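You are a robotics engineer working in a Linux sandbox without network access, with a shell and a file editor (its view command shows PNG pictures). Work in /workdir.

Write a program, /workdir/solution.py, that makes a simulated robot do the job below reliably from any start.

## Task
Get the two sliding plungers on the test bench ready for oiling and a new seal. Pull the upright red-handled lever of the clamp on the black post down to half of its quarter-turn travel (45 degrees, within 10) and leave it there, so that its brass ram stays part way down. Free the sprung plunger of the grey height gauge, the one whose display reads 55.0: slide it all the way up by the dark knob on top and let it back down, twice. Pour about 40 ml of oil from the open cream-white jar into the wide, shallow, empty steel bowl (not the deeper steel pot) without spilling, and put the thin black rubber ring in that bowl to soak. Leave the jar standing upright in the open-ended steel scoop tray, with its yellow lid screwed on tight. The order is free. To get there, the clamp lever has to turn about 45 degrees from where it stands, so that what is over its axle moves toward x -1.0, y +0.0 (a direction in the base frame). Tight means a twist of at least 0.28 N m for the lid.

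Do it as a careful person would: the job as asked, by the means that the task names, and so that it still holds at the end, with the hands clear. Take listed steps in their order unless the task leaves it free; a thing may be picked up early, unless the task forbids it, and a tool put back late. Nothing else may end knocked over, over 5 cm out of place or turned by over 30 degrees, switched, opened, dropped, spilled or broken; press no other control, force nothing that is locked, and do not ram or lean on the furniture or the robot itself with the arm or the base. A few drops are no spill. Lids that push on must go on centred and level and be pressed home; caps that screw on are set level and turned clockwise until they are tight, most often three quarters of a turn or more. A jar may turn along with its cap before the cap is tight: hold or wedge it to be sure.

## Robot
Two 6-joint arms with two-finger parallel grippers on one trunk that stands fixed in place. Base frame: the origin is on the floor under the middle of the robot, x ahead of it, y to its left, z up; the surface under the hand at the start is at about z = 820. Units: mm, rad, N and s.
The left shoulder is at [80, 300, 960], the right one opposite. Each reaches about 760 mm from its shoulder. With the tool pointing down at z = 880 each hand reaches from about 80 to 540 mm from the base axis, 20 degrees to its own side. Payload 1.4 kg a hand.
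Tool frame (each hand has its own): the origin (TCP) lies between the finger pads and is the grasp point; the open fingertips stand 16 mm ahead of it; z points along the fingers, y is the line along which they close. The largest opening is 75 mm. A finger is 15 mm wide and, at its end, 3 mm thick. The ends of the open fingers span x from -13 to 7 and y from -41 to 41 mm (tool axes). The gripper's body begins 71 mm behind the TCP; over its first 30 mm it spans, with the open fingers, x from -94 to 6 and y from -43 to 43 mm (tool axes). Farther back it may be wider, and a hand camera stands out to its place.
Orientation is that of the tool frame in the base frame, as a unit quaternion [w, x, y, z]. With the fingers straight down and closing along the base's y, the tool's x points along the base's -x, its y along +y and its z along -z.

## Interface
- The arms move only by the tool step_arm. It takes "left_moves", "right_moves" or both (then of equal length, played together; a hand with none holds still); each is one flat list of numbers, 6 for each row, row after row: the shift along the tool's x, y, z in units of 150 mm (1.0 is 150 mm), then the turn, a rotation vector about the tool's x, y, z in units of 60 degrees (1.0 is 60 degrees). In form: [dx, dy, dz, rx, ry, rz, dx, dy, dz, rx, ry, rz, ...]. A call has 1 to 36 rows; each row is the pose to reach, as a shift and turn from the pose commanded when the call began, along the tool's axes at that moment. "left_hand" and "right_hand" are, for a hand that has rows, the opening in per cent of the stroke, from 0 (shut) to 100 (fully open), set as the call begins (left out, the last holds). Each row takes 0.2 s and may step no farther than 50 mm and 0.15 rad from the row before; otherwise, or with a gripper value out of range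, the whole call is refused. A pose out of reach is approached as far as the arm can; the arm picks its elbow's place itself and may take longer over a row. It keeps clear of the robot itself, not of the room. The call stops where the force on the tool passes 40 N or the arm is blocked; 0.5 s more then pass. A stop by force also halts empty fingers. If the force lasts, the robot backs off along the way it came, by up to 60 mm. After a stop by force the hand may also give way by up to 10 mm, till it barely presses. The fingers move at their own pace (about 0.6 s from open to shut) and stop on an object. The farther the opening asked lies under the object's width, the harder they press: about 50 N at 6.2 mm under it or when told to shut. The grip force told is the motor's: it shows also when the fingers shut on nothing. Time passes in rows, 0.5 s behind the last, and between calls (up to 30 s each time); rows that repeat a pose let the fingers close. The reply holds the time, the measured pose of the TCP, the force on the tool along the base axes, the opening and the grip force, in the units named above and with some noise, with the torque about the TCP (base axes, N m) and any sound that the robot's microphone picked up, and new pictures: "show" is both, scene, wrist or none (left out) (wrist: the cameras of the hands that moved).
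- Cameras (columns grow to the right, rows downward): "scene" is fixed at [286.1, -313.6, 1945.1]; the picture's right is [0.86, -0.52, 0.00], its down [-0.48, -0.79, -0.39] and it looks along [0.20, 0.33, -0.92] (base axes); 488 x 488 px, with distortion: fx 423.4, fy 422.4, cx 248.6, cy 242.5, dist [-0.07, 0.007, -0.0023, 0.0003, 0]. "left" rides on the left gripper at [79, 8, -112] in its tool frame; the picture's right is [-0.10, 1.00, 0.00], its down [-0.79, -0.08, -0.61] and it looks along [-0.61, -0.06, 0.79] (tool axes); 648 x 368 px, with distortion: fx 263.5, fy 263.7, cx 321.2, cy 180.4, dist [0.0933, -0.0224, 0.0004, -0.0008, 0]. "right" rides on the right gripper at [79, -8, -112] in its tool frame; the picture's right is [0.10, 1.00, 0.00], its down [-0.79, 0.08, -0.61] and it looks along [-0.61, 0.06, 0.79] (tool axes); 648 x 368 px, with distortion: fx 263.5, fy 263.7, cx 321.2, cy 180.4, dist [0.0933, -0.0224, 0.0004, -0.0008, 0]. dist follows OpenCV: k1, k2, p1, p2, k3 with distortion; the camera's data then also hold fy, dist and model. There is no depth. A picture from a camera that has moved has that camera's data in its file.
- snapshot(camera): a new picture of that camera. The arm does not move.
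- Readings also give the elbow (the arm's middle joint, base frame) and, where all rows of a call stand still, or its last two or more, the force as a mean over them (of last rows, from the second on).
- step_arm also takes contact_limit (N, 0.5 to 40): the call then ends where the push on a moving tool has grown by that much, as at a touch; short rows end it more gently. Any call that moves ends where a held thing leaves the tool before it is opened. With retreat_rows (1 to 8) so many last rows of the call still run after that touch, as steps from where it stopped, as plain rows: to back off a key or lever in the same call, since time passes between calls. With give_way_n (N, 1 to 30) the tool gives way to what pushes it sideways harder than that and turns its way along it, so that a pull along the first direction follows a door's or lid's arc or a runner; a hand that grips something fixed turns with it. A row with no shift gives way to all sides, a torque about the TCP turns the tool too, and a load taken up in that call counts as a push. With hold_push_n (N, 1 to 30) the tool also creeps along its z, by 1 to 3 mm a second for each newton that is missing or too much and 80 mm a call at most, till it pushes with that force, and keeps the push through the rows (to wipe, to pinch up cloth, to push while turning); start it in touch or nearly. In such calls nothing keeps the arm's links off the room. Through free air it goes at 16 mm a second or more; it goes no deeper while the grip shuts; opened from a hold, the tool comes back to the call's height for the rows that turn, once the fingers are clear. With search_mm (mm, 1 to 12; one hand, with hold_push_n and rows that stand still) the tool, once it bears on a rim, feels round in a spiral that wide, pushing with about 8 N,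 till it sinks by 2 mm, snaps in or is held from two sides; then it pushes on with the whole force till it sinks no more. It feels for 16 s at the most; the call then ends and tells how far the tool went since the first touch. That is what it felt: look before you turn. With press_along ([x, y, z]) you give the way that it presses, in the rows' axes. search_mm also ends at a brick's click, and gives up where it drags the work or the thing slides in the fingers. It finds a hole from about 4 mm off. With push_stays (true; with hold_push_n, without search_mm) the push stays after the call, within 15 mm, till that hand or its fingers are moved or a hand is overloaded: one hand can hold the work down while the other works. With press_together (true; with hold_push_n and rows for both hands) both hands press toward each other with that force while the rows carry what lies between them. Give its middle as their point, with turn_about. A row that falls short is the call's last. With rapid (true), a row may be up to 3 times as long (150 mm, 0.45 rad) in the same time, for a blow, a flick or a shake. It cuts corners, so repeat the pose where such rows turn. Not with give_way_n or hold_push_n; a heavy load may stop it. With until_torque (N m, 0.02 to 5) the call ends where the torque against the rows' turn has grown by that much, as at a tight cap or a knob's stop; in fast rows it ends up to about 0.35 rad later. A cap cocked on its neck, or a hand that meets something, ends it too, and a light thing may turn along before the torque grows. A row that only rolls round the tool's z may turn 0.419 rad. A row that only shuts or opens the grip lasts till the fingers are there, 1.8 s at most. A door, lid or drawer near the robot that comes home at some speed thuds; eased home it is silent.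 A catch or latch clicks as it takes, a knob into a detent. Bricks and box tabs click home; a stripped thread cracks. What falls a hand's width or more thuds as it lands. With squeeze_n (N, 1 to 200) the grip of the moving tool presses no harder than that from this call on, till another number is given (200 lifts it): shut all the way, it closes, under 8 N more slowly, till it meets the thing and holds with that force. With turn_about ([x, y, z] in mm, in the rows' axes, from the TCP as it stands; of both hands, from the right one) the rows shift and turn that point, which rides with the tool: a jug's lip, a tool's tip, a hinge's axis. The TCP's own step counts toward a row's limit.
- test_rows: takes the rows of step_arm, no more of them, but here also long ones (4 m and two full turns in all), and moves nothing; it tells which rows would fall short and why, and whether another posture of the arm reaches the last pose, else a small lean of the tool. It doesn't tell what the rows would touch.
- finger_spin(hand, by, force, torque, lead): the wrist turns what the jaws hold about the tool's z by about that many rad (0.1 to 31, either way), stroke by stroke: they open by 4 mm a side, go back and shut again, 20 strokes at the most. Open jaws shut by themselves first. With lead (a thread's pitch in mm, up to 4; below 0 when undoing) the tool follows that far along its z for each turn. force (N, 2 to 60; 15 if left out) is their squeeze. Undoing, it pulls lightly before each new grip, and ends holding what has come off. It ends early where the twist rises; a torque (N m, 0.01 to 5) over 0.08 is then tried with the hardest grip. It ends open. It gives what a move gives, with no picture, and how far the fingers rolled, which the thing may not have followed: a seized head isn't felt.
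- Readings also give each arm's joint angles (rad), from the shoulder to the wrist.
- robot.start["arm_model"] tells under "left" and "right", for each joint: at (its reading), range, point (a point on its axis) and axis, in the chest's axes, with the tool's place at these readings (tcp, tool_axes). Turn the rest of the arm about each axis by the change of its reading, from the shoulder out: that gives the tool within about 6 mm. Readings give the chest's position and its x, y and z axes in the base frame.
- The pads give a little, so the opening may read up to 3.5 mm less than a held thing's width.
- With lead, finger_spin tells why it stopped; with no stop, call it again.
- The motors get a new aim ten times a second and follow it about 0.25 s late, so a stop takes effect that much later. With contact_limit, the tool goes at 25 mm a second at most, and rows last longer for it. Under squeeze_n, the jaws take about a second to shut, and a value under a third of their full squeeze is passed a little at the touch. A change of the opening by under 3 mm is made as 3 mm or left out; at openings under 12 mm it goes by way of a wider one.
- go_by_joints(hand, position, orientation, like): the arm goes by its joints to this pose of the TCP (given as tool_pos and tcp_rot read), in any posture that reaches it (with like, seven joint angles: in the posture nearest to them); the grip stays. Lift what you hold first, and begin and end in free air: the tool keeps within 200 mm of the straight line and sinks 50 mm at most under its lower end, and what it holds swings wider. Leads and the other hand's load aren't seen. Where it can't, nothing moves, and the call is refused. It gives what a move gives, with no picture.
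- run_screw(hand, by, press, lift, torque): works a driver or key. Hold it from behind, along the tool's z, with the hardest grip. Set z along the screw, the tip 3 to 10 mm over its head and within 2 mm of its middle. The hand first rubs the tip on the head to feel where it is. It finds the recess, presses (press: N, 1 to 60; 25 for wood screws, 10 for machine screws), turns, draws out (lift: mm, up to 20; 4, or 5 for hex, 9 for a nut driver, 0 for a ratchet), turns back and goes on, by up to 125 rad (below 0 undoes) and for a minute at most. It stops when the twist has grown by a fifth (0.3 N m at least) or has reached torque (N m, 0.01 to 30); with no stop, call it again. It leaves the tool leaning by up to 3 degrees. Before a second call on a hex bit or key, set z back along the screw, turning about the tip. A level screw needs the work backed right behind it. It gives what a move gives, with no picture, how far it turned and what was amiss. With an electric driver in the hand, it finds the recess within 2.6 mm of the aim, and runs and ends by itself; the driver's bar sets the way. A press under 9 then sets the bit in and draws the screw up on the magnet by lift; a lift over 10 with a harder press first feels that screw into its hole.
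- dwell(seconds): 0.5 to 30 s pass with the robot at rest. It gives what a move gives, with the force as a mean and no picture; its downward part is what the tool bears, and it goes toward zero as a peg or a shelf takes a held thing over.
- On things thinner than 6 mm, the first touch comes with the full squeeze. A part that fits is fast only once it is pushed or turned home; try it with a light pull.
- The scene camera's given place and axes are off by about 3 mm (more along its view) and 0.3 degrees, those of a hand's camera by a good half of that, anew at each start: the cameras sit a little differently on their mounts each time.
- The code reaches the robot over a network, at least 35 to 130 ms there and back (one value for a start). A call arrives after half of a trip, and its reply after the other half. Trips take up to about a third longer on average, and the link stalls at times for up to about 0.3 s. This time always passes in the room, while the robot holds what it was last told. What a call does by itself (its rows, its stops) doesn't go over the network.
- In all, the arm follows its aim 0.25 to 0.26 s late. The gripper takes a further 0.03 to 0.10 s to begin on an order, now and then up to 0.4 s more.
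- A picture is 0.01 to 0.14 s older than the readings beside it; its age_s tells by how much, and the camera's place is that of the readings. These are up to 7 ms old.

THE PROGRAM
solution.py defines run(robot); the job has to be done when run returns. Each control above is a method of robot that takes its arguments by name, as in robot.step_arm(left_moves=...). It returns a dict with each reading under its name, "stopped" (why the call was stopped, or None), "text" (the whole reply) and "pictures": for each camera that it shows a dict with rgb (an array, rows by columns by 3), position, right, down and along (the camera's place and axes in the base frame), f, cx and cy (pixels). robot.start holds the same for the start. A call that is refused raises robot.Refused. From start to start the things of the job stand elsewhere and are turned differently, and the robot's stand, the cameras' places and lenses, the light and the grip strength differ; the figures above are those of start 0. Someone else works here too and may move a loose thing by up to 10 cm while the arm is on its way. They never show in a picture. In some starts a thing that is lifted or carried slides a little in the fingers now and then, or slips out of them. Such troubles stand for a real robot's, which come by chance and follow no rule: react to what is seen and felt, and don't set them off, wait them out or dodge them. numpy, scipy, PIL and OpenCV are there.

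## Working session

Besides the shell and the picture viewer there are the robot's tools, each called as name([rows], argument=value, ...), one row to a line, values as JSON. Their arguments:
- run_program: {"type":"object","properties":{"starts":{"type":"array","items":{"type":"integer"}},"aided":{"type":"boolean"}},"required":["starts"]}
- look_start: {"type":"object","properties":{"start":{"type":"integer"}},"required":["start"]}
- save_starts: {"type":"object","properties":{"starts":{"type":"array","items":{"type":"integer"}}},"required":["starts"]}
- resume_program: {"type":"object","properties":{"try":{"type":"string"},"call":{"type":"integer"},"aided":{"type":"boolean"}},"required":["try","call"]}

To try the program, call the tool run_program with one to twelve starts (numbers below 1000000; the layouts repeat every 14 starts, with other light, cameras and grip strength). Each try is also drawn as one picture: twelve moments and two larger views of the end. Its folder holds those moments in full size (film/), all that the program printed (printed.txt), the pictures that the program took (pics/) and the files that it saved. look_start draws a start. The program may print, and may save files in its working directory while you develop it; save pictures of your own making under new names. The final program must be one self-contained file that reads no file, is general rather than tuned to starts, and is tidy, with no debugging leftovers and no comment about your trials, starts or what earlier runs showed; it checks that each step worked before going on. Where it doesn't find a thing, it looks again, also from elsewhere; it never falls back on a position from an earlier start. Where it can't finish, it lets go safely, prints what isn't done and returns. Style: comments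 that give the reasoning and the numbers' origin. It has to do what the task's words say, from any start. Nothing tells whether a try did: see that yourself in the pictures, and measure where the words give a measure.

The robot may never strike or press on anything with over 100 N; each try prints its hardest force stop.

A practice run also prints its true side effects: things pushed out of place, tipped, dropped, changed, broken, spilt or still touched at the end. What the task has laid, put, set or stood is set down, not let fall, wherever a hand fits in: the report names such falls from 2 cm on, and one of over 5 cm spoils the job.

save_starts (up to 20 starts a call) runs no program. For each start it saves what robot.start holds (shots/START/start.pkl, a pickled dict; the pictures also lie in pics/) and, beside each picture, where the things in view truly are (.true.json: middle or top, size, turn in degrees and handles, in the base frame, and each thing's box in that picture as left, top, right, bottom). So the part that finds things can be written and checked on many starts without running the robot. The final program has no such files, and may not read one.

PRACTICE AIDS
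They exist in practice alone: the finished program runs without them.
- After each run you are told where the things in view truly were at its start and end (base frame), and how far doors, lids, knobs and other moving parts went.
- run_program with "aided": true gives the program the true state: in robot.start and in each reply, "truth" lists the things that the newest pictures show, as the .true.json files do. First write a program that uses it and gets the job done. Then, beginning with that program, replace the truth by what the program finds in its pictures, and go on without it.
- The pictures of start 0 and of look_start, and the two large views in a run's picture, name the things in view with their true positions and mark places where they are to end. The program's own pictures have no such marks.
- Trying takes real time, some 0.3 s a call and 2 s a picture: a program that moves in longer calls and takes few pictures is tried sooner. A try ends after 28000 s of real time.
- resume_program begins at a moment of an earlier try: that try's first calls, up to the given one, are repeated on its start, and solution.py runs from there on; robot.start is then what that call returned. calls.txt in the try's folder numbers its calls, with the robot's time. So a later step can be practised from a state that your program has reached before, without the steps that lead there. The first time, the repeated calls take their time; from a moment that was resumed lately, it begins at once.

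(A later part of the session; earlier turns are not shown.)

View /workdir/runs/032_start104/film.png

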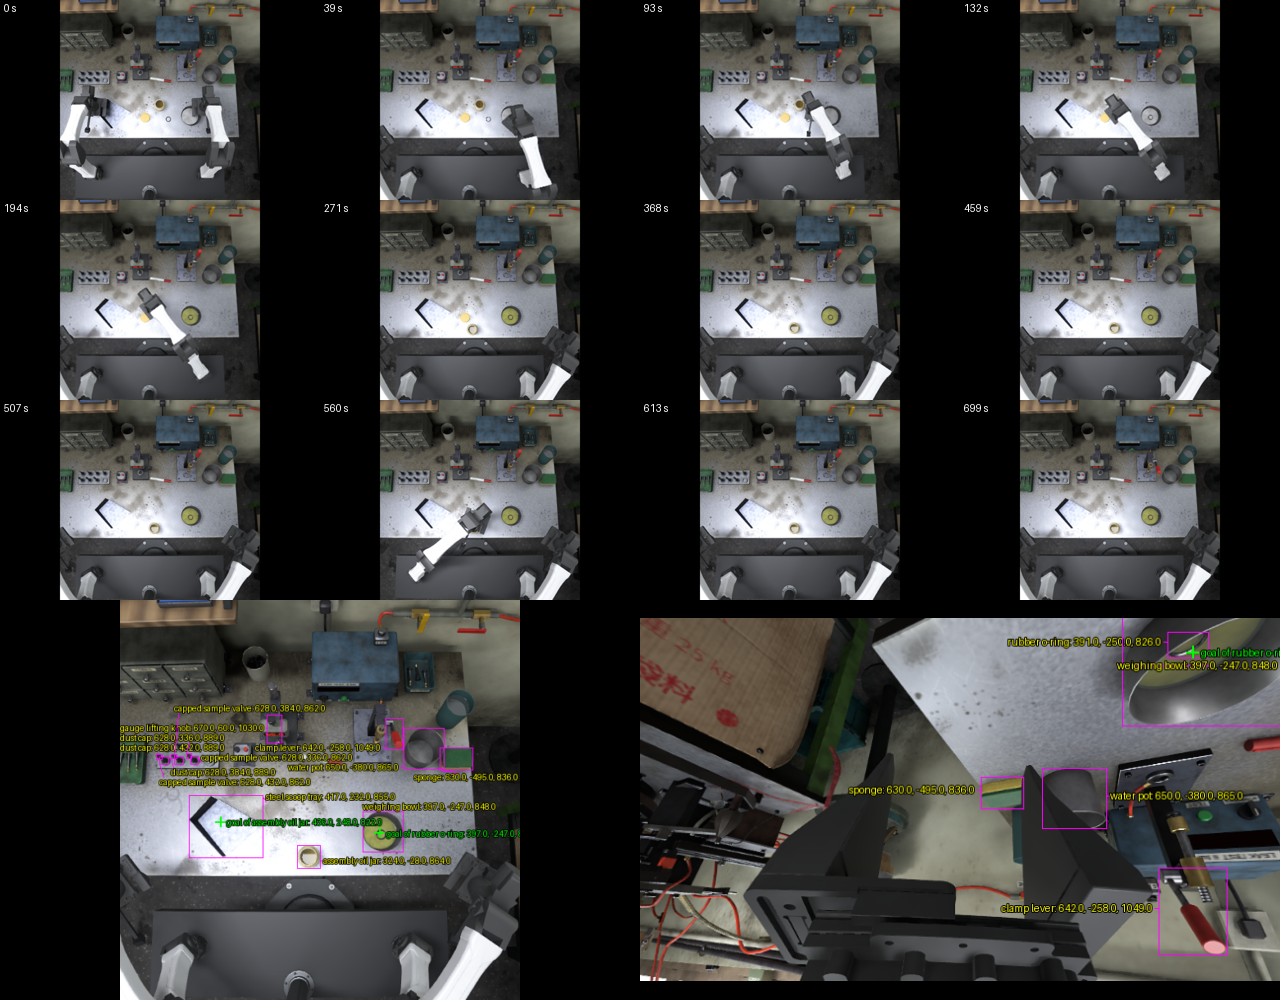

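```bash
cd /workdir; wc -l dev/*.py; cat dev/build.sh; cat dev/job.py
```

```text
   488 dev/core.py
    86 dev/devlib.py
   111 dev/edges.py
    12 dev/ehelp.py
   232 dev/find.py
   383 dev/hands.py
   439 dev/job.py
   100 dev/models.py
     5 dev/only_fix.py
    90 dev/plan_sim.py
     8 dev/show.py
    88 dev/spy.py
    11 dev/t22.py
     6 dev/t23.py
    18 dev/t24.py
    14 dev/t25.py
    13 dev/t30.py
    14 dev/t31.py
    15 dev/t32.py
    10 dev/t40.py
     9 dev/t41.py
    24 dev/t42.py
    13 dev/t43.py
    18 dev/t44.py
     7 dev/t45.py
    11 dev/t46.py
     9 dev/t47.py
    11 dev/t48.py
     7 dev/t49.py
    18 dev/t50.py
     5 dev/t51.py
     9 dev/t52.py
    14 dev/t53.py
     8 dev/t54.py
    14 dev/t55.py
     9 dev/t56.py
    18 dev/t57.py
    15 dev/t58.py
    10 dev/t59.py
     4 dev/t60.py
     5 dev/t61.py
    12 dev/t62.py
    18 dev/t63.py
    13 dev/t70.py
    13 dev/t71.py
     9 dev/t72.py
    23 dev/t73.py
    14 dev/t74.py
     9 dev/t75.py
  2492 total
#!/bin/bash
cd /workdir/dev; cat core.py edges.py models.py find.py hands.py job.py "$@" > ../solution.py; python -m py_compile ../solution.py && wc -l ../solution.py


# -------------------------------------------------------------------- the job

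DOSE = 40.0             # ml, from the task
LEVER_GOAL = 45.0       # degrees, from the task
TIGHT = 0.65            # N m as read: the task's 0.28, the joints' friction of up to 0.15, and a margin
STROKE = 96             # degrees: beyond this the left fingers' roots would swing into the right hand
# The lid finds the neck from a few mm off if it goes on as by hand: tilted, hooked over the
# near side of the rim, pushed across and then levelled. Each key holds its offset away from
# the robot, the height of its lower edge's centre, and its tilt.
HOOK = np.array([(-7, 100, 13), (-7, 90.5, 13), (3, 89.5, 13), (4.5, 85, 7), (5, 80, 0), (5, 73, 0)])
SEATED = 83.5           # a lid on its thread has that edge at 80, one that rides on the rim at 87


class Job(Bench):
    """The steps of the job. Each may be begun again after a mishap, and keeps what is done."""

    def __init__(self, robot):
        super().__init__(robot)
        self.oil_at_first = self.oil_now = None     # ml in the jar
        self.oil_aimed = None                       # what the last pour was to leave
        self.tight = False                          # the lid
        self.strokes = 0                            # of the gauge's plunger
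        self.axle = None                            # of the clamp's lever

    # The ring goes in before the oil, which keeps the fingers dry.

    def soak_ring(self):
        arm, ring, bowl = self.right, self.ring, self.bowl
        self.need(bowl)
        if not (self.tries and self.ring_in_bowl()):        # a failed try may have left it there
            self.need(ring)
            self.take_ring()
            self.carry(arm, *self.over_bowl())
            self.see(arm, bowl)
            # A little toward the robot, as the fingers' roots stand out the other way.
            p, R = self.over_bowl()
            tips = bowl.foot - 8 * level(arm.facing(p)) - arm.load.foot[1] * R[:, 1]
            self.lower(arm, tips + (BOWL_FLOOR + 4) * UP - 16 * R[:, 2], R)
            arm.line(p, R, step=15)
            if not self.ring_in_bowl():
                raise Trouble("the ring does not show in the bowl")
        self.loose.remove(ring)

    def ring_in_bowl(self):
        """Look into the bowl. Tells whether the ring lies there."""
        ring, bowl = copy.copy(self.ring), self.bowl
        self.travel(self.right, *self.over_bowl())
        self.right.grip(WIDE)
        view = self.see(self.right, bowl)
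        return ring.search([view], box_round(bowl.foot, 45)) and norm(ring.foot - bowl.foot) < BOWL_R - RING_R

    def over_bowl(self):
        """A pose from which the right hand sees into the bowl, and can go down into it."""
        for pitch in (80, 72, 64, 56):
            R = aim(self.right.facing(self.bowl.foot), pitch)
            if self.right.solve(self.bowl.foot + 40 * UP, R) is not None:
                return self.bowl.foot + 125 * UP, R
        raise Trouble("the bowl is out of reach")

    def take_ring(self):
        """Pinch the ring's wall, one fingertip inside it and one outside."""
        arm, ring = self.right, self.ring
        posts, choices = self.posts(ring), []
        for pitch, swing, aside in itertools.product((90, 80, 70), range(-90, 91, 15), (RING_R, -RING_R)):
            R = aim(arm.facing(ring.foot) + swing, pitch)
            p = self.grasp_point(ring, ring.foot, R) + aside * R[:, 1]
            if arm.solve(p + 5 * unit(p - arm.points[0]), R) is not None:
                gap = min(clearance(hand_shape(arm, 22), [(p, R)], posts),
                          clearance(hand_shape(arm, WIDE), [(p - 70 * R[:, 2], R)], posts))
                # Steep fingers count most, then room round the hand, then a straight wrist.
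                merit = 0.5 * pitch + min(gap, 15) - 0.05 * abs(swing - self.shift(self.tries))
                choices.append((merit, R, aside))
        if not choices:
            raise Trouble("the ring is out of reach")
        _, R, aside = max(choices, key=lambda c: c[0])
        p = self.approach(arm, ring, R, aside)[0]
        arm.grip(22)        # 9 mm to spare on either side of the wall, in a hole 24 mm wide
        arm.line(p + 14 * UP, R, step=8)
        arm.line(p - 6 * UP, R, step=5, touching=True)      # the fingertips must rest on the bench
        self.shut_on(arm, ring, squeeze=25)                 # which also makes them shut slowly

    # The oil is dosed by tilt: a jar held still keeps just what lies lower than its lip.

    def pour_oil(self):
        arm, jar = self.right, self.jar
        self.need(jar, self.bowl)
        R = self.from_above(arm, jar)
        for _ in range(4):
            self.gauge_oil(self.reach_round(arm, jar, R))
            missing = DOSE - (self.oil_at_first - self.oil_now)
            if missing < 4:         # the level is read to about 2 ml
                break
            self.shut_on(arm, jar)
            self.tip_out(0.94 * missing)    # on the low side, as too little can be made good
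            self.set_down(arm, self.spot_for(jar, self.left))
            R = aim(heading(-arm.R[:, 0]), 90)
            self.back_off(arm)
        else:
            raise Trouble("too little oil has left the jar")
        self.back_off(arm)
        print(f"poured {DOSE - missing:.0f} ml of {self.oil_at_first:.0f}")

    def gauge_oil(self, looks):
        """Read the level in the standing jar from the looks on the way in."""
        height = oil_height([oil_profile(*look) for look in looks])
        if height is None:
            raise Trouble("the oil's level does not show")
        self.oil_now = oil_volume(height)
        if self.oil_at_first is None:
            self.oil_at_first = self.oil_now

    def tip_out(self, ml):
        """Tilt the jar's mouth toward the robot, over the bowl, until this much has run out."""
        arm, bowl, load = self.right, self.bowl, self.right.load
        tilts = np.arange(95.0, 20, -0.5)
        kept = [oil_kept(t) for t in tilts]
        target = self.oil_now - ml
        if self.oil_aimed is not None:      # if the last pour fell short, this one may too
            target -= min(self.oil_now - self.oil_aimed, 8) / 2
        onset, final = np.interp([self.oil_now, target], kept, tilts)
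        head = arm.facing(bowl.foot)

        def pose(tilt):
            up = load.axes[:, 2]
            R = aim(head, 90 - tilt) @ align(up, -UP)
            lip = load.foot + JAR_H * up + (MOUTH_R + 1) * unit(np.cross(up, [0, 1, 0]))
            # The jar's foot stays 12 mm over the rim; later the camera, which hangs some
            # 55 mm under the lip, has to clear it.
            t = np.radians(tilt)
            height = max(BOWL_H + 12 + JAR_H * np.cos(t) + (JAR_R - MOUTH_R - 1) * np.sin(t), 120)
            return bowl.foot - 8 * level(head) + height * UP - R @ lip, R

        def tip(start, end, by, hold=0):
            angles = np.linspace(start, end, int(np.ceil(abs(end - start) / by)) + 1)[1:]
            arm.follow([pose(t) for t in angles], hold=hold)

        first = next((t for t in range(20, int(onset) - 10, 5) if arm.solve(*pose(t - 3)) is not None), None)
        if first is None:
            raise Trouble("the bowl is too far off to pour into")
        self.carry(arm, *pose(first))
        self.see(arm, bowl)
        tip(first, onset - 7, 3)
        self.watch(arm)
        self.oil_aimed = target
        tip(onset - 7, final - 3, 0.6)      # 3 degrees a second keep the stream thin
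        tip(final - 3, final, 0.6, hold=25)
        tip(final, first, 3)

    # The lid is started on the bench. The jar would turn along there before the lid is
    # tight, so it is then lifted by the lid, for the other hand to hold.

    def stow_jar(self):
        arm = self.left
        self.need(self.tray, *(t for t in (self.jar, self.lid, self.closed) if t in self.loose))
        if self.closed not in self.loose:
            self.start_lid()
        if not self.tight:
            if not arm.load:
                self.take(arm, self.from_above(arm, self.closed), self.closed)
            self.tighten()
        if arm.load or norm(self.closed.foot - self.tray.foot) > 25:
            self.put_in_tray()

    def twist(self, degrees, push=None):
        """Turn the left hand clockwise about the axis of the lid in it."""
        arm = self.left
        p, R = arm.true_pose(arm.goal)
        centre = vec(*arm.load.foot[:2], 0)
        turns = [R @ yaw(a) for a in np.linspace(0, degrees, int(abs(degrees) / 6) + 2)[1:]]
        arm.follow([(p + (R - T) @ centre, T) for T in turns], hold=2, touching=True, push=push)

    def start_lid(self):
        """Put the lid on the jar's thread, give it a third of a turn, and lift the jar by it."""
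        arm, jar, lid = self.left, self.jar, self.lid
        self.from_above(arm, jar)
        self.take(arm, self.from_above(arm, lid), lid)
        head = arm.facing(jar.foot)

        def pose(offset, height, tilt):     # rolled back, to leave the wrist its whole turn
            R = aim(head, 90 - tilt, -100)
            return jar.foot + offset * level(head) + height * UP - R @ arm.load.foot, R

        def lid_height():
            return arm.load.pose()[0][2] - jar.foot[2]

        keys = np.vstack([np.linspace(a, b, 5)[1:] for a, b in zip(HOOK, HOOK[1:])])
        aside = 7 * level(head + 90)    # lets the camera see past the lid
        p, R = pose(0, 114, 0)
        self.carry(arm, p + aside, R)
        for _ in range(5):
            self.see(arm, jar)
            if arm.load.axes[2, 2] > -np.cos(np.radians(7)):
                raise Trouble("the lid has turned in the fingers")
            arm.line(*pose(HOOK[0, 0], 108, HOOK[0, 2]), step=6)
            arm.line(*pose(*HOOK[0]), step=4)
            arm.follow([pose(*key) for key in keys[:12]], most=6, touching=True)
            if lid_height() < SEATED + 3.5:
                arm.follow([pose(*key) for key in keys[12:]], most=6, touching=True)
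            if lid_height() < SEATED:
                press = -11 * UP        # enough to keep the jar from turning along
                arm.line(*arm.load.standing(at_height(arm.load.pose()[0], LID_SEAT + 1), aim(head, 90, -100)),
                         touching=True, push=press)
                self.twist(120, press)
                self.twist(0)
            arm.line(arm.p + 22 * UP, step=6)
            if self.jar_hangs():
                return
            p, R = pose(0, 114, 0)
            arm.line(p + aside, R)
        raise Trouble("the lid does not go onto the jar's neck")

    def jar_hangs(self):
        """Whether the jar has come up with its lid. If so, they are one thing from now on."""
        arm, view = self.left, self.left.look()
        foot, axes = arm.load.pose()
        foot = foot - (LID_SEAT + 2) * axes[:, 2]
        hanging = fit([view], body_edges, foot, axes, HELD)
        standing = fit([view], body_edges, at_height(self.jar.foot, 0), np.eye(3), STANDING)
        if hanging[2] < max(standing[2], 0.5) or norm(hanging[0] - foot) > 9:
            return False
        arm.load = Load(arm, self.closed, *hanging[:2])
        self.closed.foot, self.closed.sure = self.jar.foot, True
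        self.loose = [self.closed] + [t for t in self.loose if t not in (self.jar, self.lid)]
        return True

    def tighten(self):
        """The right hand holds the jar from the side while the left turns the lid."""
        left, right = self.left, self.right
        # High enough for the right hand's camera, which hangs below its level fingers; and
        # leaning so that neither wrist comes to a stop.
        place = at_height((300, 160), 140)
        up = unit(UP - 0.32 * level(left.facing(place)) + 0.18 * level(right.facing(place)))
        self.carry(left, place + 95 * UP, align(UP, up) @ aim(left.facing(place), 90, -STROKE))
        foot, axes = left.load.pose()
        up = axes[:, 2]
        ahead = unit(np.cross(up, np.cross(level(right.facing(foot)), up)))
        R = np.c_[-up, np.cross(up, ahead), ahead]
        self.travel(right, foot + 24 * up - 130 * ahead, R)
        for back in (100, 60):
            right.line(foot + 24 * up - back * ahead, R, step=12)
            foot, axes, share = fit([right.look()], closed_jar_edges, foot, axes, vec(5, 5, 5, 2, 2, 0.01))
            if share < FOUND:
                raise Trouble("the right hand does not see the jar that it is to hold")
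            up = axes[:, 2]
        right.line(foot + 24 * up - 30 * ahead, R, step=8)
        right.line(foot + 24 * up - 2 * ahead, R, step=6)
        for _ in range(6):      # a thread has under two turns
            right.grip(0)
            if abs(right.opening - 2 * JAR_R) > 6:
                raise Trouble("the right hand has not got hold of the jar")
            turned = twist = 0
            while turned < STROKE and twist < TIGHT:
                by = 12 if twist < 0.2 else 4       # smaller steps once the seal bites
                self.twist(by)
                turned, twist = turned + by, (left.torque - right.torque) @ up / 2
            self.tight = twist >= TIGHT
            right.grip(WIDE)
            if self.tight:
                break
            self.twist(-turned)     # the jar turns back with its lid, between the open fingers
        self.back_off(right, 120)
        self.park(right)
        if not self.tight:
            raise Trouble("the lid turns without getting tight")
        self.watch(left)

    def put_in_tray(self):
        """Stand the closed jar in the middle of the tray's floor, and see that it is there."""
        arm, jar, tray = self.left, self.closed, self.tray

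        def floor():
            return tray.foot + TRAY_FLOOR * UP

        def upright(swing):
            return arm.load.standing(floor(), aim(arm.facing(tray.foot) + swing, 90))

        if arm.load:
            poses = [upright(swing) for swing in (0, -30, 30, -60, 60, -90, 90)]
            R = next((R for p, R in poses if arm.solve(p + 10 * UP, R) is not None), None)
            if R is None:       # too far for fingers that point down: take it anew at a slant
                self.set_down(arm, self.spot_for(jar, arm))
                self.back_off(arm)
        if not arm.load:
            grasp = self.choose_grasp([arm], jar, (90, 80, 70, 62, 55), floor())
            if grasp is None:
                raise Trouble("the jar cannot be brought to the tray")
            self.take(*grasp, jar)
            R = yaw(arm.facing(tray.foot) - arm.facing(jar.foot)) @ grasp[1]
        self.carry(arm, *arm.load.standing(floor() + (tray.height + 15) * UP, R))
        self.see(arm, tray)
        arm.line(*arm.load.standing(floor() + (tray.height + 10) * UP, R))
        arm.line(*arm.load.standing(floor() + 35 * UP, R), step=10)
        self.lower(arm, *arm.load.standing(floor(), R))
        self.back_off(arm)
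        view = self.see(arm, jar).without(jar.outline(jar.foot, jar.axes, margin=2))
        foot, _, share = fit([view], tray.edges, tray.foot, tray.axes, STANDING)
        if share < FOUND or norm(foot - jar.foot) > 25:
            raise Trouble("the jar does not show in the middle of the tray")

    # The fixtures come last, as the pulled lever stands out toward the bowl.

    def home_in(self, arm, R, middle, edges, name):
        """Come at an upright handle with open fingers. Returns where it truly is."""
        self.travel(arm, middle - 140 * R[:, 2], R, opening=60)
        views = []
        for back in (140, 80, 40):
            arm.line(middle - back * R[:, 2], R)
            views.append(arm.look())
            found, _, share = best_fit(views[-2:], edges, middle, np.outer(range(-8, 9, 4), R[:, 1]),
                                       np.eye(3), vec(5, 5, 2, 0.01, 0.01, 0.01), (5, 3, 2, 2))
            if share >= FOUND:
                middle = found
        if share < FOUND:
            raise Trouble(f"the {name} does not show")
        return middle

    def pull_up(self, arm, top, R):
        """Raise the knob, then pull harder bit by bit until it is at its stop, where the arm
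        flexes by 2 to 4 mm. Tells whether it has got there."""
        rest = arm.p[2]
        arm.line(top, R, step=5, touching=True)
        with contextlib.suppress(Trouble):      # the robot may itself report the stop as a block
            for newtons in range(2, 9):
                arm.line(top, R, touching=True, push=newtons * UP, hold=3)
                if arm.p[2] - rest > KNOB_TRAVEL + 2.5:
                    break
        raised = arm.p[2] - rest > KNOB_TRAVEL - 4 and arm.opening > KNOB_R
        arm.line(top, R, touching=True, hold=6)
        return bool(raised)

    def free_plunger(self):
        """Take the knob from the front, raise it to its stop and ease it back down, twice."""
        if self.gauge is None:
            self.look_round()
        if self.gauge is None:
            raise Trouble("the height gauge was not found")
        knob = at_height(self.gauge + [12, 0, 0], KNOB_AT)      # the display is on the head's front
        arm = self.left if knob[1] > 0 else self.right
        R = aim(arm.facing(knob) + self.shift(self.tries) / 2, 15)
        knob = self.home_in(arm, R, knob, knob_edges, "gauge's knob")
        while self.strokes < 2:
            arm.line(knob, R, step=8)
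            arm.grip(0)
            if abs(arm.opening - 2 * KNOB_R) > 4:
                raise Trouble("the fingers are not on the gauge's knob")
            raised = self.pull_up(arm, knob + KNOB_TRAVEL * UP, R)
            self.strokes += raised
            arm.line(knob - 4 * UP, R, step=5, touching=True, hold=1)
            arm.grip(60)
            arm.line(knob - 40 * R[:, 2], R, step=10)
            if not raised:
                raise Trouble("the plunger did not come up to its stop")
            found, _, share = best_fit([arm.look()], knob_edges, knob, np.outer((-4, 0, 4), R[:, 1]),
                                       np.eye(3), vec(1, 2, 4, 0.01, 0.01, 0.01), (5, 3, 2))
            if share < FOUND or abs(found[2] - knob[2]) > 5:
                raise Trouble("the plunger does not show back down")
        self.back_off(arm, 100)

    def pull_lever(self):
        """Lead the lever's grip along its arc, then measure its angle and correct it if need be."""
        if self.clamp is None:
            self.look_round()
        if self.clamp is None:
            raise Trouble("the clamp's lever was not found")
        arm = self.left if self.clamp[1] > 0 else self.right

        def pose(angle):    # the hand turns less than the lever: the round grip pivots in the pads
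            return self.axle + LEVER_L * lever_way(angle), aim(0, 15 - angle / 3)

        def measure():
            views = []
            for side in (-1, 1):        # from the front, the lever's swing would hardly show
                self.travel(arm, self.axle + [-210, 130 * side, 80], aim(-15 * side, 20), opening=60)
                views.append(arm.look())
            angle = lever_angle(views, self.axle)
            if angle is None:
                raise Trouble("the lever's angle does not show")
            return angle

        if self.axle is None:
            grip = at_height(self.clamp, AXLE_AT + LEVER_L)
            self.axle = self.home_in(arm, aim(0, 15), grip, lever_edges, "lever") - LEVER_L * UP
            angle = 0.0
        else:
            angle = measure()
        for _ in range(3):
            p, R = pose(angle)
            if norm(arm.p - p) > 60:
                self.travel(arm, p - 100 * R[:, 2], R, opening=60)
            arm.line(p - 35 * R[:, 2], R, step=15)
            arm.line(p, R, step=8)
            arm.grip(0, squeeze=15)
            if abs(arm.opening - 2 * GRIP_R) > 4:
                raise Trouble("the fingers are not on the lever")
            aimed = angle       # the hand trails its aim, so it is led on by what it falls short
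            for _ in range(3):
                arm_at = arm.p - self.axle
                short = LEVER_GOAL - np.degrees(np.arctan2(-arm_at[0], arm_at[2]))
                if abs(short) < 1.5:
                    break
                steps = np.linspace(aimed, aimed + short, int(abs(short) / 3) + 2)[1:]
                arm.follow([pose(a) for a in steps], touching=True, hold=1)
                aimed += short
            arm.grip(60)
            self.back_off(arm, 110)
            angle = measure()
            if abs(angle - LEVER_GOAL) < 6:     # the task's 10, less what the measure may be off
                print(f"the lever stands at {angle:.0f} degrees")
                return
        raise Trouble(f"the lever stays at {angle:.0f} degrees")

    def attempt(self, step, needed=()):
        """Try a step until it has worked, tidying up after each mishap. Tells whether it has."""
        for self.tries in range(8):
            try:
                self.clear_hands()
                if needed:
                    self.check_places(needed)
                step()
                return True
            except Trouble as why:
                print(f"trouble: {why}")
                self.mishap = True
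        return False


def run(robot):
    job = Job(robot)
    steps = [("put the ring in the bowl", job.soak_ring, [job.ring, job.bowl]),
             ("pour the oil", job.pour_oil, [job.jar, job.bowl]),
             ("close the jar and stand it in the tray", job.stow_jar, [job.jar, job.closed, job.lid, job.tray]),
             ("work the gauge's plunger twice", job.free_plunger, []),
             ("pull the lever half way", job.pull_lever, [])]
    undone = [name for name, step, needed in steps if not job.attempt(step, needed)]
    if not job.attempt(job.clear_hands):
        undone.append("clear the hands")
    print("not done: " + "; ".join(undone) if undone else "all done")
```

```bash
cd /workdir; cat dev/hands.py
```

```text
# ------------------------------------------------------- handling loose things

# Postures for a look round, for the left hand (mirrored for the right): x, y, height over the
# bench, heading, pitch and roll. They stay over the loose things and short of the fixtures,
# and bend the wrist in many ways so that each joint's error shows by itself.
SURVEY = [(300, 370, 165, 10, 85, 0), (340, 290, 160, 25, 75, 70), (330, 190, 160, -15, 88, -55),
          (390, 120, 150, -40, 65, 0), (350, 80, 160, -25, 80, 45), (400, 210, 175, -50, 70, -45),
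          (440, 300, 170, -20, 72, 20), (290, 250, 190, -10, 60, -15)]
FACING_BACK = [(400, 120, 280, -5, 24, 0), (400, 320, 285, -22, 24, 0)]     # toward the fixtures
PARK = (250, 420, 200, 30, 65, 0)       # out of the way and out of the scene camera's sight line
OVERHEAD = 120.0        # an empty hand travels this high: well over the closed jar, the tallest thing
SKIM = 18.0             # a load travels only this far over what is under it, so a slip is harmless
# How far from its foot an arm can still point straight down over the standing jar; the
# left one has to do so higher up, with the lid.
TOP_REACH = {"left": 415.0, "right": 445.0}
SLANT_REACH = 540.0     # and how far it can bring the jar, with the fingers at a slant


def posture(arm, spec, shift=0.0):
    """The pose that one of these postures means for this arm, shifted by some mm."""
    x, y, h, head, pitch, roll = spec
    p = at_height((x - shift, arm.out * (y + shift)), h + abs(shift))
    return p, aim(arm.out * head, pitch, arm.out * roll)


def hand_shape(arm, opening):
    """Balls that cover the fingers, the gripper's face and the camera: x, y, z and radius."""
    corners = [finger_corners(opening, side) for side in (-1, 1)]
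    fingers = np.vstack([np.linspace(c[:4], c[4:], 7).reshape(-1, 3) for c in corners])
    face = plan_grid(-94, 7, -43, 44, -71, 21.5).reshape(-1, 3)
    return np.vstack([np.pad(np.vstack([fingers, face]), ((0, 0), (0, 1))), [*arm.eye, 25]])


def beside(points, posts):
    """The level distance from each point to each post's wall."""
    return np.linalg.norm(points[..., None, :2] - posts[:, :2], axis=-1) - posts[:, 2]


def clearance(shape, poses, posts):
    """The least gap between these balls, at these tool poses, and the posts."""
    points = np.array([p + shape[:, :3] @ R.T for p, R in poses])
    side, above = beside(points, posts), points[..., 2:] - BENCH - posts[:, 3]
    gap = np.hypot(np.maximum(side, 0), np.maximum(above, 0)) + np.minimum(np.maximum(side, above), 0)
    return float((gap - shape[:, 3:]).min())


class Load:
    """What a hand holds: its foot and axes in the tool frame."""

    def __init__(self, arm, thing, foot, axes=np.eye(3)):
        self.arm, self.thing, self.width = arm, thing, arm.opening
        self.hidden = thing.height < 6      # the fingertips hide so flat a thing
        self.put(foot, axes)

    def put(self, foot, axes):
        self.foot, self.axes = self.arm.R.T @ (foot - self.arm.p), self.arm.R.T @ axes

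    def pose(self):
        return self.arm.p + self.arm.R @ self.foot, self.arm.R @ self.axes

    def measure(self, view):
        """Find it afresh in the hand. Returns how far it has slid; infinite if it does not show."""
        if self.hidden:
            return 0.0
        foot, axes = self.pose()
        drops = np.outer(range(0, 36, 7), -UP)      # what slides, slides down
        found, found_axes, share = best_fit([view], self.thing.edges, foot, drops, axes, HELD)
        if share < 0.5:
            return np.inf
        self.put(found, found_axes)
        return norm(found - foot + self.thing.height / 2 * (found_axes - axes)[:, 2])

    def standing(self, spot, R):
        """The tool's pose, with axes near R, at which it stands upright on the spot."""
        R = align(R @ self.axes[:, 2], UP) @ R
        return spot - R @ self.foot, R


class Bench:
    """Both arms and what is known of the bench: looking, taking, carrying and setting down."""

    def __init__(self, robot):
        self.robot = robot
        self.left, self.right = self.arms = Arm(robot, "left"), Arm(robot, "right")
        self.left.other, self.right.other = self.right, self.left
        self.ring, self.lid, self.jar, self.closed, self.bowl, self.tray = things()
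        self.loose = [self.ring, self.lid, self.jar, self.bowl, self.tray]      # each by itself
        self.scene_errors = self.front = self.gauge = self.clamp = None
        self.rounds = 0     # looks round so far
        self.tries = 0      # failed tries at the present step
        self.mishap = False     # true from a mishap until the hands are free again

    def shift(self, count):
        """0 at first, then ever other offsets: what is tried again is tried from elsewhere."""
        return (0, 25, -25, 45, -45)[count % 5]

    def scene(self):
        return View(self.robot.snapshot(camera="scene")["pictures"]["scene"], errors=self.scene_errors)

    def look_round(self):
        """Picture the bench from many sides, learn the arms' errors, and find everything."""
        shift, self.rounds = self.shift(self.rounds) / 2, self.rounds + 1
        down, back = [], []
        for arm in self.arms:
            self.rise(arm)
        for arm in self.arms:
            for spec in SURVEY + (FACING_BACK if self.gauge is None or self.clamp is None else []):
                self.travel(arm, *posture(arm, spec, shift))
                (down if spec in SURVEY else back).append(arm.look())
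            self.park(arm)
        down.append(self.scene())
        if self.scene_errors is None:
            errors, agreeing = calibrate(down, self.arms)
            if min(agreeing) < 5:
                raise Trouble("too few pictures of the bench agree to tell where the hands truly are")
            self.scene_errors, self.front = errors, bench_front(down)
        for thing in self.loose:
            thing.search(down)
        if back:
            for view in back:
                view.place(view.arm.errors)
            self.gauge = red_patch(back, 176, 191, 45)      # the height of the display's digits
            self.clamp = red_patch(back, AXLE_AT + LEVER_L - 25, AXLE_AT + LEVER_L + 25, 2 * GRIP_R)

    def check_places(self, needed):
        """With the arms parked, make sure that nothing has been moved; else look round again."""
        if self.scene_errors is not None:
            view = self.scene()
            for thing in self.loose:
                if thing.sure:
                    thing.sure = fit([view], thing.edges, at_height(thing.foot, 0), thing.axes,
                                     STANDING / 3, (2, 2))[2] >= 0.5
        lost = [t for t in self.loose if not t.sure and (t in needed or t.foot is not None)]
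        if lost or self.scene_errors is None:
            self.look_round()

    def need(self, *wanted):
        for thing in wanted:
            if not thing.sure:
                raise Trouble(f"the {thing.name} was not found")

    def watch(self, arm):
        """Make sure that the load still sits in the hand as it did. Returns the picture."""
        view = arm.look()
        if arm.load.measure(view) > 7 and not self.mishap:      # the measure scatters by 3 mm
            raise Trouble(f"the {arm.load.thing.name} has slid in the fingers")
        return view

    def see(self, arm, thing):
        """Take a close look at a thing to learn just where it stands. Returns the picture."""
        if arm.load:
            view = self.watch(arm).without(arm.load.thing.outline(*arm.load.pose(), margin=2))
        else:
            view = arm.look()
        foot, axes, share = fit([view], thing.edges, at_height(thing.foot, 0), thing.axes, STANDING)
        if share < FOUND or norm(foot - thing.foot) > 18:
            thing.search([view, self.scene()], box_round(thing.foot, 130))      # it may be 10 cm off
            raise Trouble(f"the {thing.name} is not where it was")
        thing.foot, thing.axes = foot, axes
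        return view

    def posts(self, *but):
        """All that is in the way, as upright cylinders."""
        fixtures = [[*p[:2], 45, 320] for p in (self.gauge, self.clamp) if p is not None]
        return np.vstack([np.reshape(fixtures, (-1, 4)), [[0, 0, 100, 1000]]]       # and the robot's trunk
                         + [t.posts() for t in self.loose if t not in but and t.foot is not None])

    def overhead(self, arm, p, R):
        """This pose, raised until the whole hand is over all loose things."""
        shape = hand_shape(arm, WIDE)
        lowest = p[2] + (shape[:, :3] @ R[2] - shape[:, 3]).min()
        return p + max(0, BENCH + OVERHEAD - lowest) * UP, R

    def rise(self, arm):
        p, R = self.overhead(arm, *arm.true_pose(arm.goal))
        if p[2] > arm.p[2] + 10:
            arm.line(p, R)

    def travel(self, arm, p, R, opening=WIDE):
        """Take an empty hand over everything to a pose, or to above it."""
        self.rise(arm)
        arm.play(arm.sweep([arm.nearest(*self.overhead(arm, p, R))]), opening)

    def parked(self, arm):
        return norm(arm.p - posture(arm, PARK)[0]) < 30

    def park(self, arm):
        if not self.parked(arm):
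            self.travel(arm, *posture(arm, PARK))

    def carry(self, arm, p, R):
        """Take a load to a pose, or to above it: low, round things sooner than over them,
        and in short stretches with a look after each, lest a slid load be dragged along."""
        load = arm.load
        poses = [arm.true_pose(arm.goal)] + arm.between(p, R, 15)
        line, axes = (np.array(part) for part in zip(*poses))
        outline = np.pad(load.thing.outline(load.foot, load.axes), ((0, 0), (0, 1)))
        shape = np.vstack([hand_shape(arm, arm.opening), outline])
        offsets, posts = np.einsum("nij,kj->nki", axes, shape[:, :3]), self.posts(load.thing)
        posts = posts[posts[:, 3] < OVERHEAD]
        bow = np.sin(np.linspace(0, np.pi, len(line)))[:, None] * level(heading(line[-1] - line[0]) + 90)
        routes = []
        for swerve in (0, 30, -30, 60, -60, 90, -90):
            route = line + swerve * bow
            near = beside(route[:, None] + offsets, posts) < SKIM + shape[:, 3:]
            under = (near * posts[:, 3]).max(2)
            route[:, 2] = BENCH + SKIM + (under + shape[:, 3] - offsets[..., 2]).max(1)
            # The lowest route is best, unless it leaves the bench or nears the fixtures.
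            overhang = np.maximum(self.front + load.thing.radius - route[:, 0], 0)
            far = np.maximum(route[:, 0] - max(line[0, 0], line[-1, 0], 480), 0)
            routes.append((route[:, 2].mean() + 5 * (overhang + far).mean() + 0.03 * abs(swerve), route))
        route = min(routes, key=lambda r: r[0])[1]
        route[[0, -1], 2] = np.maximum(route[[0, -1], 2], line[[0, -1], 2])
        # Climb and sink at 45 degrees at most, so that the trailing arm cuts no corner.
        apart = np.linalg.norm(route[:, None, :2] - route[:, :2], axis=2)
        route[:, 2] = (route[:, 2] - apart).max(1)
        poses = list(zip(route, axes))
        ends = [len(poses)] if load.hidden else list(range(2, len(poses) - 1, 4)) + [len(poses)]
        for start, end in zip([0] + ends, ends):
            arm.follow(poses[start:end], step=16, most=30)
            if not load.hidden:
                self.watch(arm)

    def suitability(self, thing, spots, arms):
        """With how many mm to spare the thing could stand at each spot, be brought there by
        either arm, and be worked on from above by these arms."""
        posts = self.posts(thing)
        # Beside something tall, the fingers need room too.
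        room = (beside(spots, posts) - thing.radius - np.where(posts[:, 3] > 20, 30, 10)).min(-1)
        reach = [(TOP_REACH[arm.side] if arm in arms else SLANT_REACH)
                 - np.linalg.norm((spots - arm.points[0])[..., :2], axis=-1) for arm in self.arms]
        return np.min([room, spots[..., 0] - self.front - thing.radius - 8] + reach, axis=0)

    def free_spot(self, thing, arms):
        """A spot near the thing that suits these arms, or None. Failed tries lower the bar."""
        spots = plan_grid(self.front, 500, -400, 400, BENCH, 5).reshape(-1, 3)
        spare = self.suitability(thing, spots, arms)
        best = (np.minimum(spare, 20) - 0.03 * np.linalg.norm(spots - thing.foot, axis=1)).argmax()
        return spots[best] if spare[best] >= -1.5 * self.tries else None

    def grasp_point(self, thing, foot, R):
        """Where the TCP has to be to hold a thing that stands at this foot."""
        height, depth, _ = thing.hold
        return foot + height * UP - depth * R[:, 2]

    def choose_grasp(self, arms, thing, pitches, goal=None):
        """The arm and the axes that take a thing, and bring it to the goal, most steeply,
        with most room round the hand and with a well bent elbow; None if there are none."""
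        posts, choices = self.posts(thing), []
        for arm, pitch, swing in itertools.product(arms, pitches, range(-45, 91, 15)):
            poses = []
            for foot in [thing.foot] + ([] if goal is None else [goal]):
                R = aim(arm.facing(foot) + swing, pitch)
                poses.append((self.grasp_point(thing, foot, R), R))
            qs = [arm.solve(p + 5 * unit(p - arm.points[0]), R) for p, R in poses]
            if all(q is not None for q in qs):
                ways = [(p - back * R[:, 2], R) for p, R in poses for back in (0, 35, 70)]
                gap = clearance(hand_shape(arm, WIDE), ways, posts)
                if gap > 5:
                    merit = (min(gap, 20) + 0.2 * pitch + 20 * min(0.9, *(q[2] for q in qs))
                             - 0.08 * abs(swing - self.shift(self.tries)))
                    choices.append((merit, arm, poses[0][1]))
        return max(choices, key=lambda c: c[0])[1:] if choices else None

    def approach(self, arm, thing, R, aside=0.0):
        """Come at a thing along the fingers, and correct the aim by two looks on the way.
        Returns the point at which to take it, and the pictures with its place in each."""
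        def point():
            return self.grasp_point(thing, thing.foot, R) + aside * R[:, 1]

        self.travel(arm, point() - 120 * R[:, 2], R)
        looks = []
        for back in (120, 70):
            arm.line(point() - back * R[:, 2], R)
            looks.append((self.see(arm, thing), thing.foot))
        return point(), looks

    def reach_round(self, arm, thing, R):
        """Bring the open fingers round a thing. Returns the looks taken on the way."""
        p, looks = self.approach(arm, thing, R)
        arm.line(p - 38 * R[:, 2], R, step=12)
        looks.append((self.see(arm, thing), thing.foot))
        arm.line(self.grasp_point(thing, thing.foot, R), R, step=7)
        return looks

    def shut_on(self, arm, thing, squeeze=200):
        """Shut the fingers, and check by their opening that the thing is between them."""
        arm.grip(0, squeeze)
        width = thing.hold[2]
        if not max(width - 7, width / 2) < arm.opening < width + 4:     # the pads give up to 3.5 mm
            raise Trouble(f"the fingers shut to {arm.opening} mm, not on the {thing.name}")
        arm.load = Load(arm, thing, thing.foot)

    def take(self, arm, R, thing):
        self.reach_round(arm, thing, R)
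        self.shut_on(arm, thing)

    def lower(self, arm, p, R):
        """Lower a load until it rests at this pose, and let go of it."""
        thing = arm.load.thing
        arm.line(p + 12 * UP, R, step=10)
        # Aimed 7 mm too low, the soft arm presses with about 3 N.
        arm.line(p - 7 * UP, R, step=4, touching=True, hold=1)
        if arm.p[2] > p[2] + 9 and not self.mishap:
            raise Trouble(f"the {thing.name} has come to rest too high")
        arm.line(at_height(p, arm.p[2] - BENCH), R, touching=True)
        thing.foot, arm.load = arm.load.pose()[0], None
        arm.grip(min(WIDE, thing.hold[2] + 15))

    def back_off(self, arm, distance=70.0):
        """Draw the hand back along its fingers, or as far as the joints allow."""
        p, R = arm.true_pose(arm.goal)
        for part in (1, 0.7, 0.4):
            with contextlib.suppress(OutOfReach):
                return arm.line(p - part * distance * R[:, 2], R, step=12)

    def resting(self, arm, spot):
        """The pose that stands the load on a spot, with the wrist turned as it is now."""
        return arm.load.standing(spot, yaw(arm.facing(spot) - arm.facing(arm.p)) @ arm.R)

    def set_down(self, arm, spot):
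        """Carry the load to a spot and leave it there, with the open fingers still round it."""
        self.carry(arm, *self.resting(arm, spot))
        self.lower(arm, *self.resting(arm, spot))

    def move(self, thing, spot):
        """Bring a thing to a spot, with whichever hand suits best."""
        grasp = self.choose_grasp(self.arms, thing, (90, 80, 70, 62, 55, 45), spot)
        if grasp is None:
            raise Trouble(f"no hand can take the {thing.name} where it is")
        arm = grasp[0]
        self.take(*grasp, thing)
        self.set_down(arm, spot)
        self.back_off(arm, 90)
        self.see(arm, thing)
        self.park(arm)

    def spot_for(self, thing, arm):
        """A spot at which this arm, and the other too if it can be, reaches a thing from above."""
        for arms in (self.arms, [arm]):
            spot = self.free_spot(thing, arms)
            if spot is not None:
                return spot
        raise Trouble(f"there is no free spot for the {thing.name}")

    def from_above(self, arm, thing):
        """Axes with which this arm takes a thing from straight above. A thing that stands
        too far off or too tight for that is first moved, with the fingers at a slant."""
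        for _ in range(3):
            grasp = self.choose_grasp([arm], thing, [90])
            if grasp and (thing is self.lid or self.suitability(thing, thing.foot, [arm]) > -12):
                return grasp[1]
            self.move(thing, self.spot_for(thing, arm))
        raise Trouble(f"the {thing.name} cannot be taken from above")

    def put_away(self, arm):
        """Set the load down on the nearest free spot, however it now sits in the hand."""
        load, posts = arm.load, self.posts(arm.load.thing)
        load.width = arm.opening
        load.measure(arm.look())
        here = load.pose()[0]
        spots = plan_grid(self.front + load.thing.radius + 8, 540, -400, 400, BENCH, 10).reshape(-1, 3)
        spots = spots[beside(spots, posts).min(1) > load.thing.radius + 15 + 5 * self.tries]
        for spot in spots[np.argsort(np.linalg.norm(spots - here, axis=1))]:
            p, R = self.resting(arm, spot)
            roomy = clearance(hand_shape(arm, WIDE), [(p, R)], posts) > 5
            if roomy and arm.solve(p + 15 * UP, R) is not None:
                return self.set_down(arm, spot)
        raise Trouble(f"there is no free spot for the {load.thing.name}")

    def clear_hands(self):
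        """Park both arms. After a mishap, first set down what they hold and free the fingers."""
        for arm in (self.right, self.left):
            if arm.load and arm.opening > arm.load.thing.hold[2] / 2:
                self.put_away(arm)
            elif arm.load:
                arm.load.thing.sure, arm.load = False, None
            if self.mishap and not self.parked(arm):
                arm.grip(WIDE if arm.opening > 25 else 35)
                self.back_off(arm)
            self.park(arm)
        self.mishap = False
```

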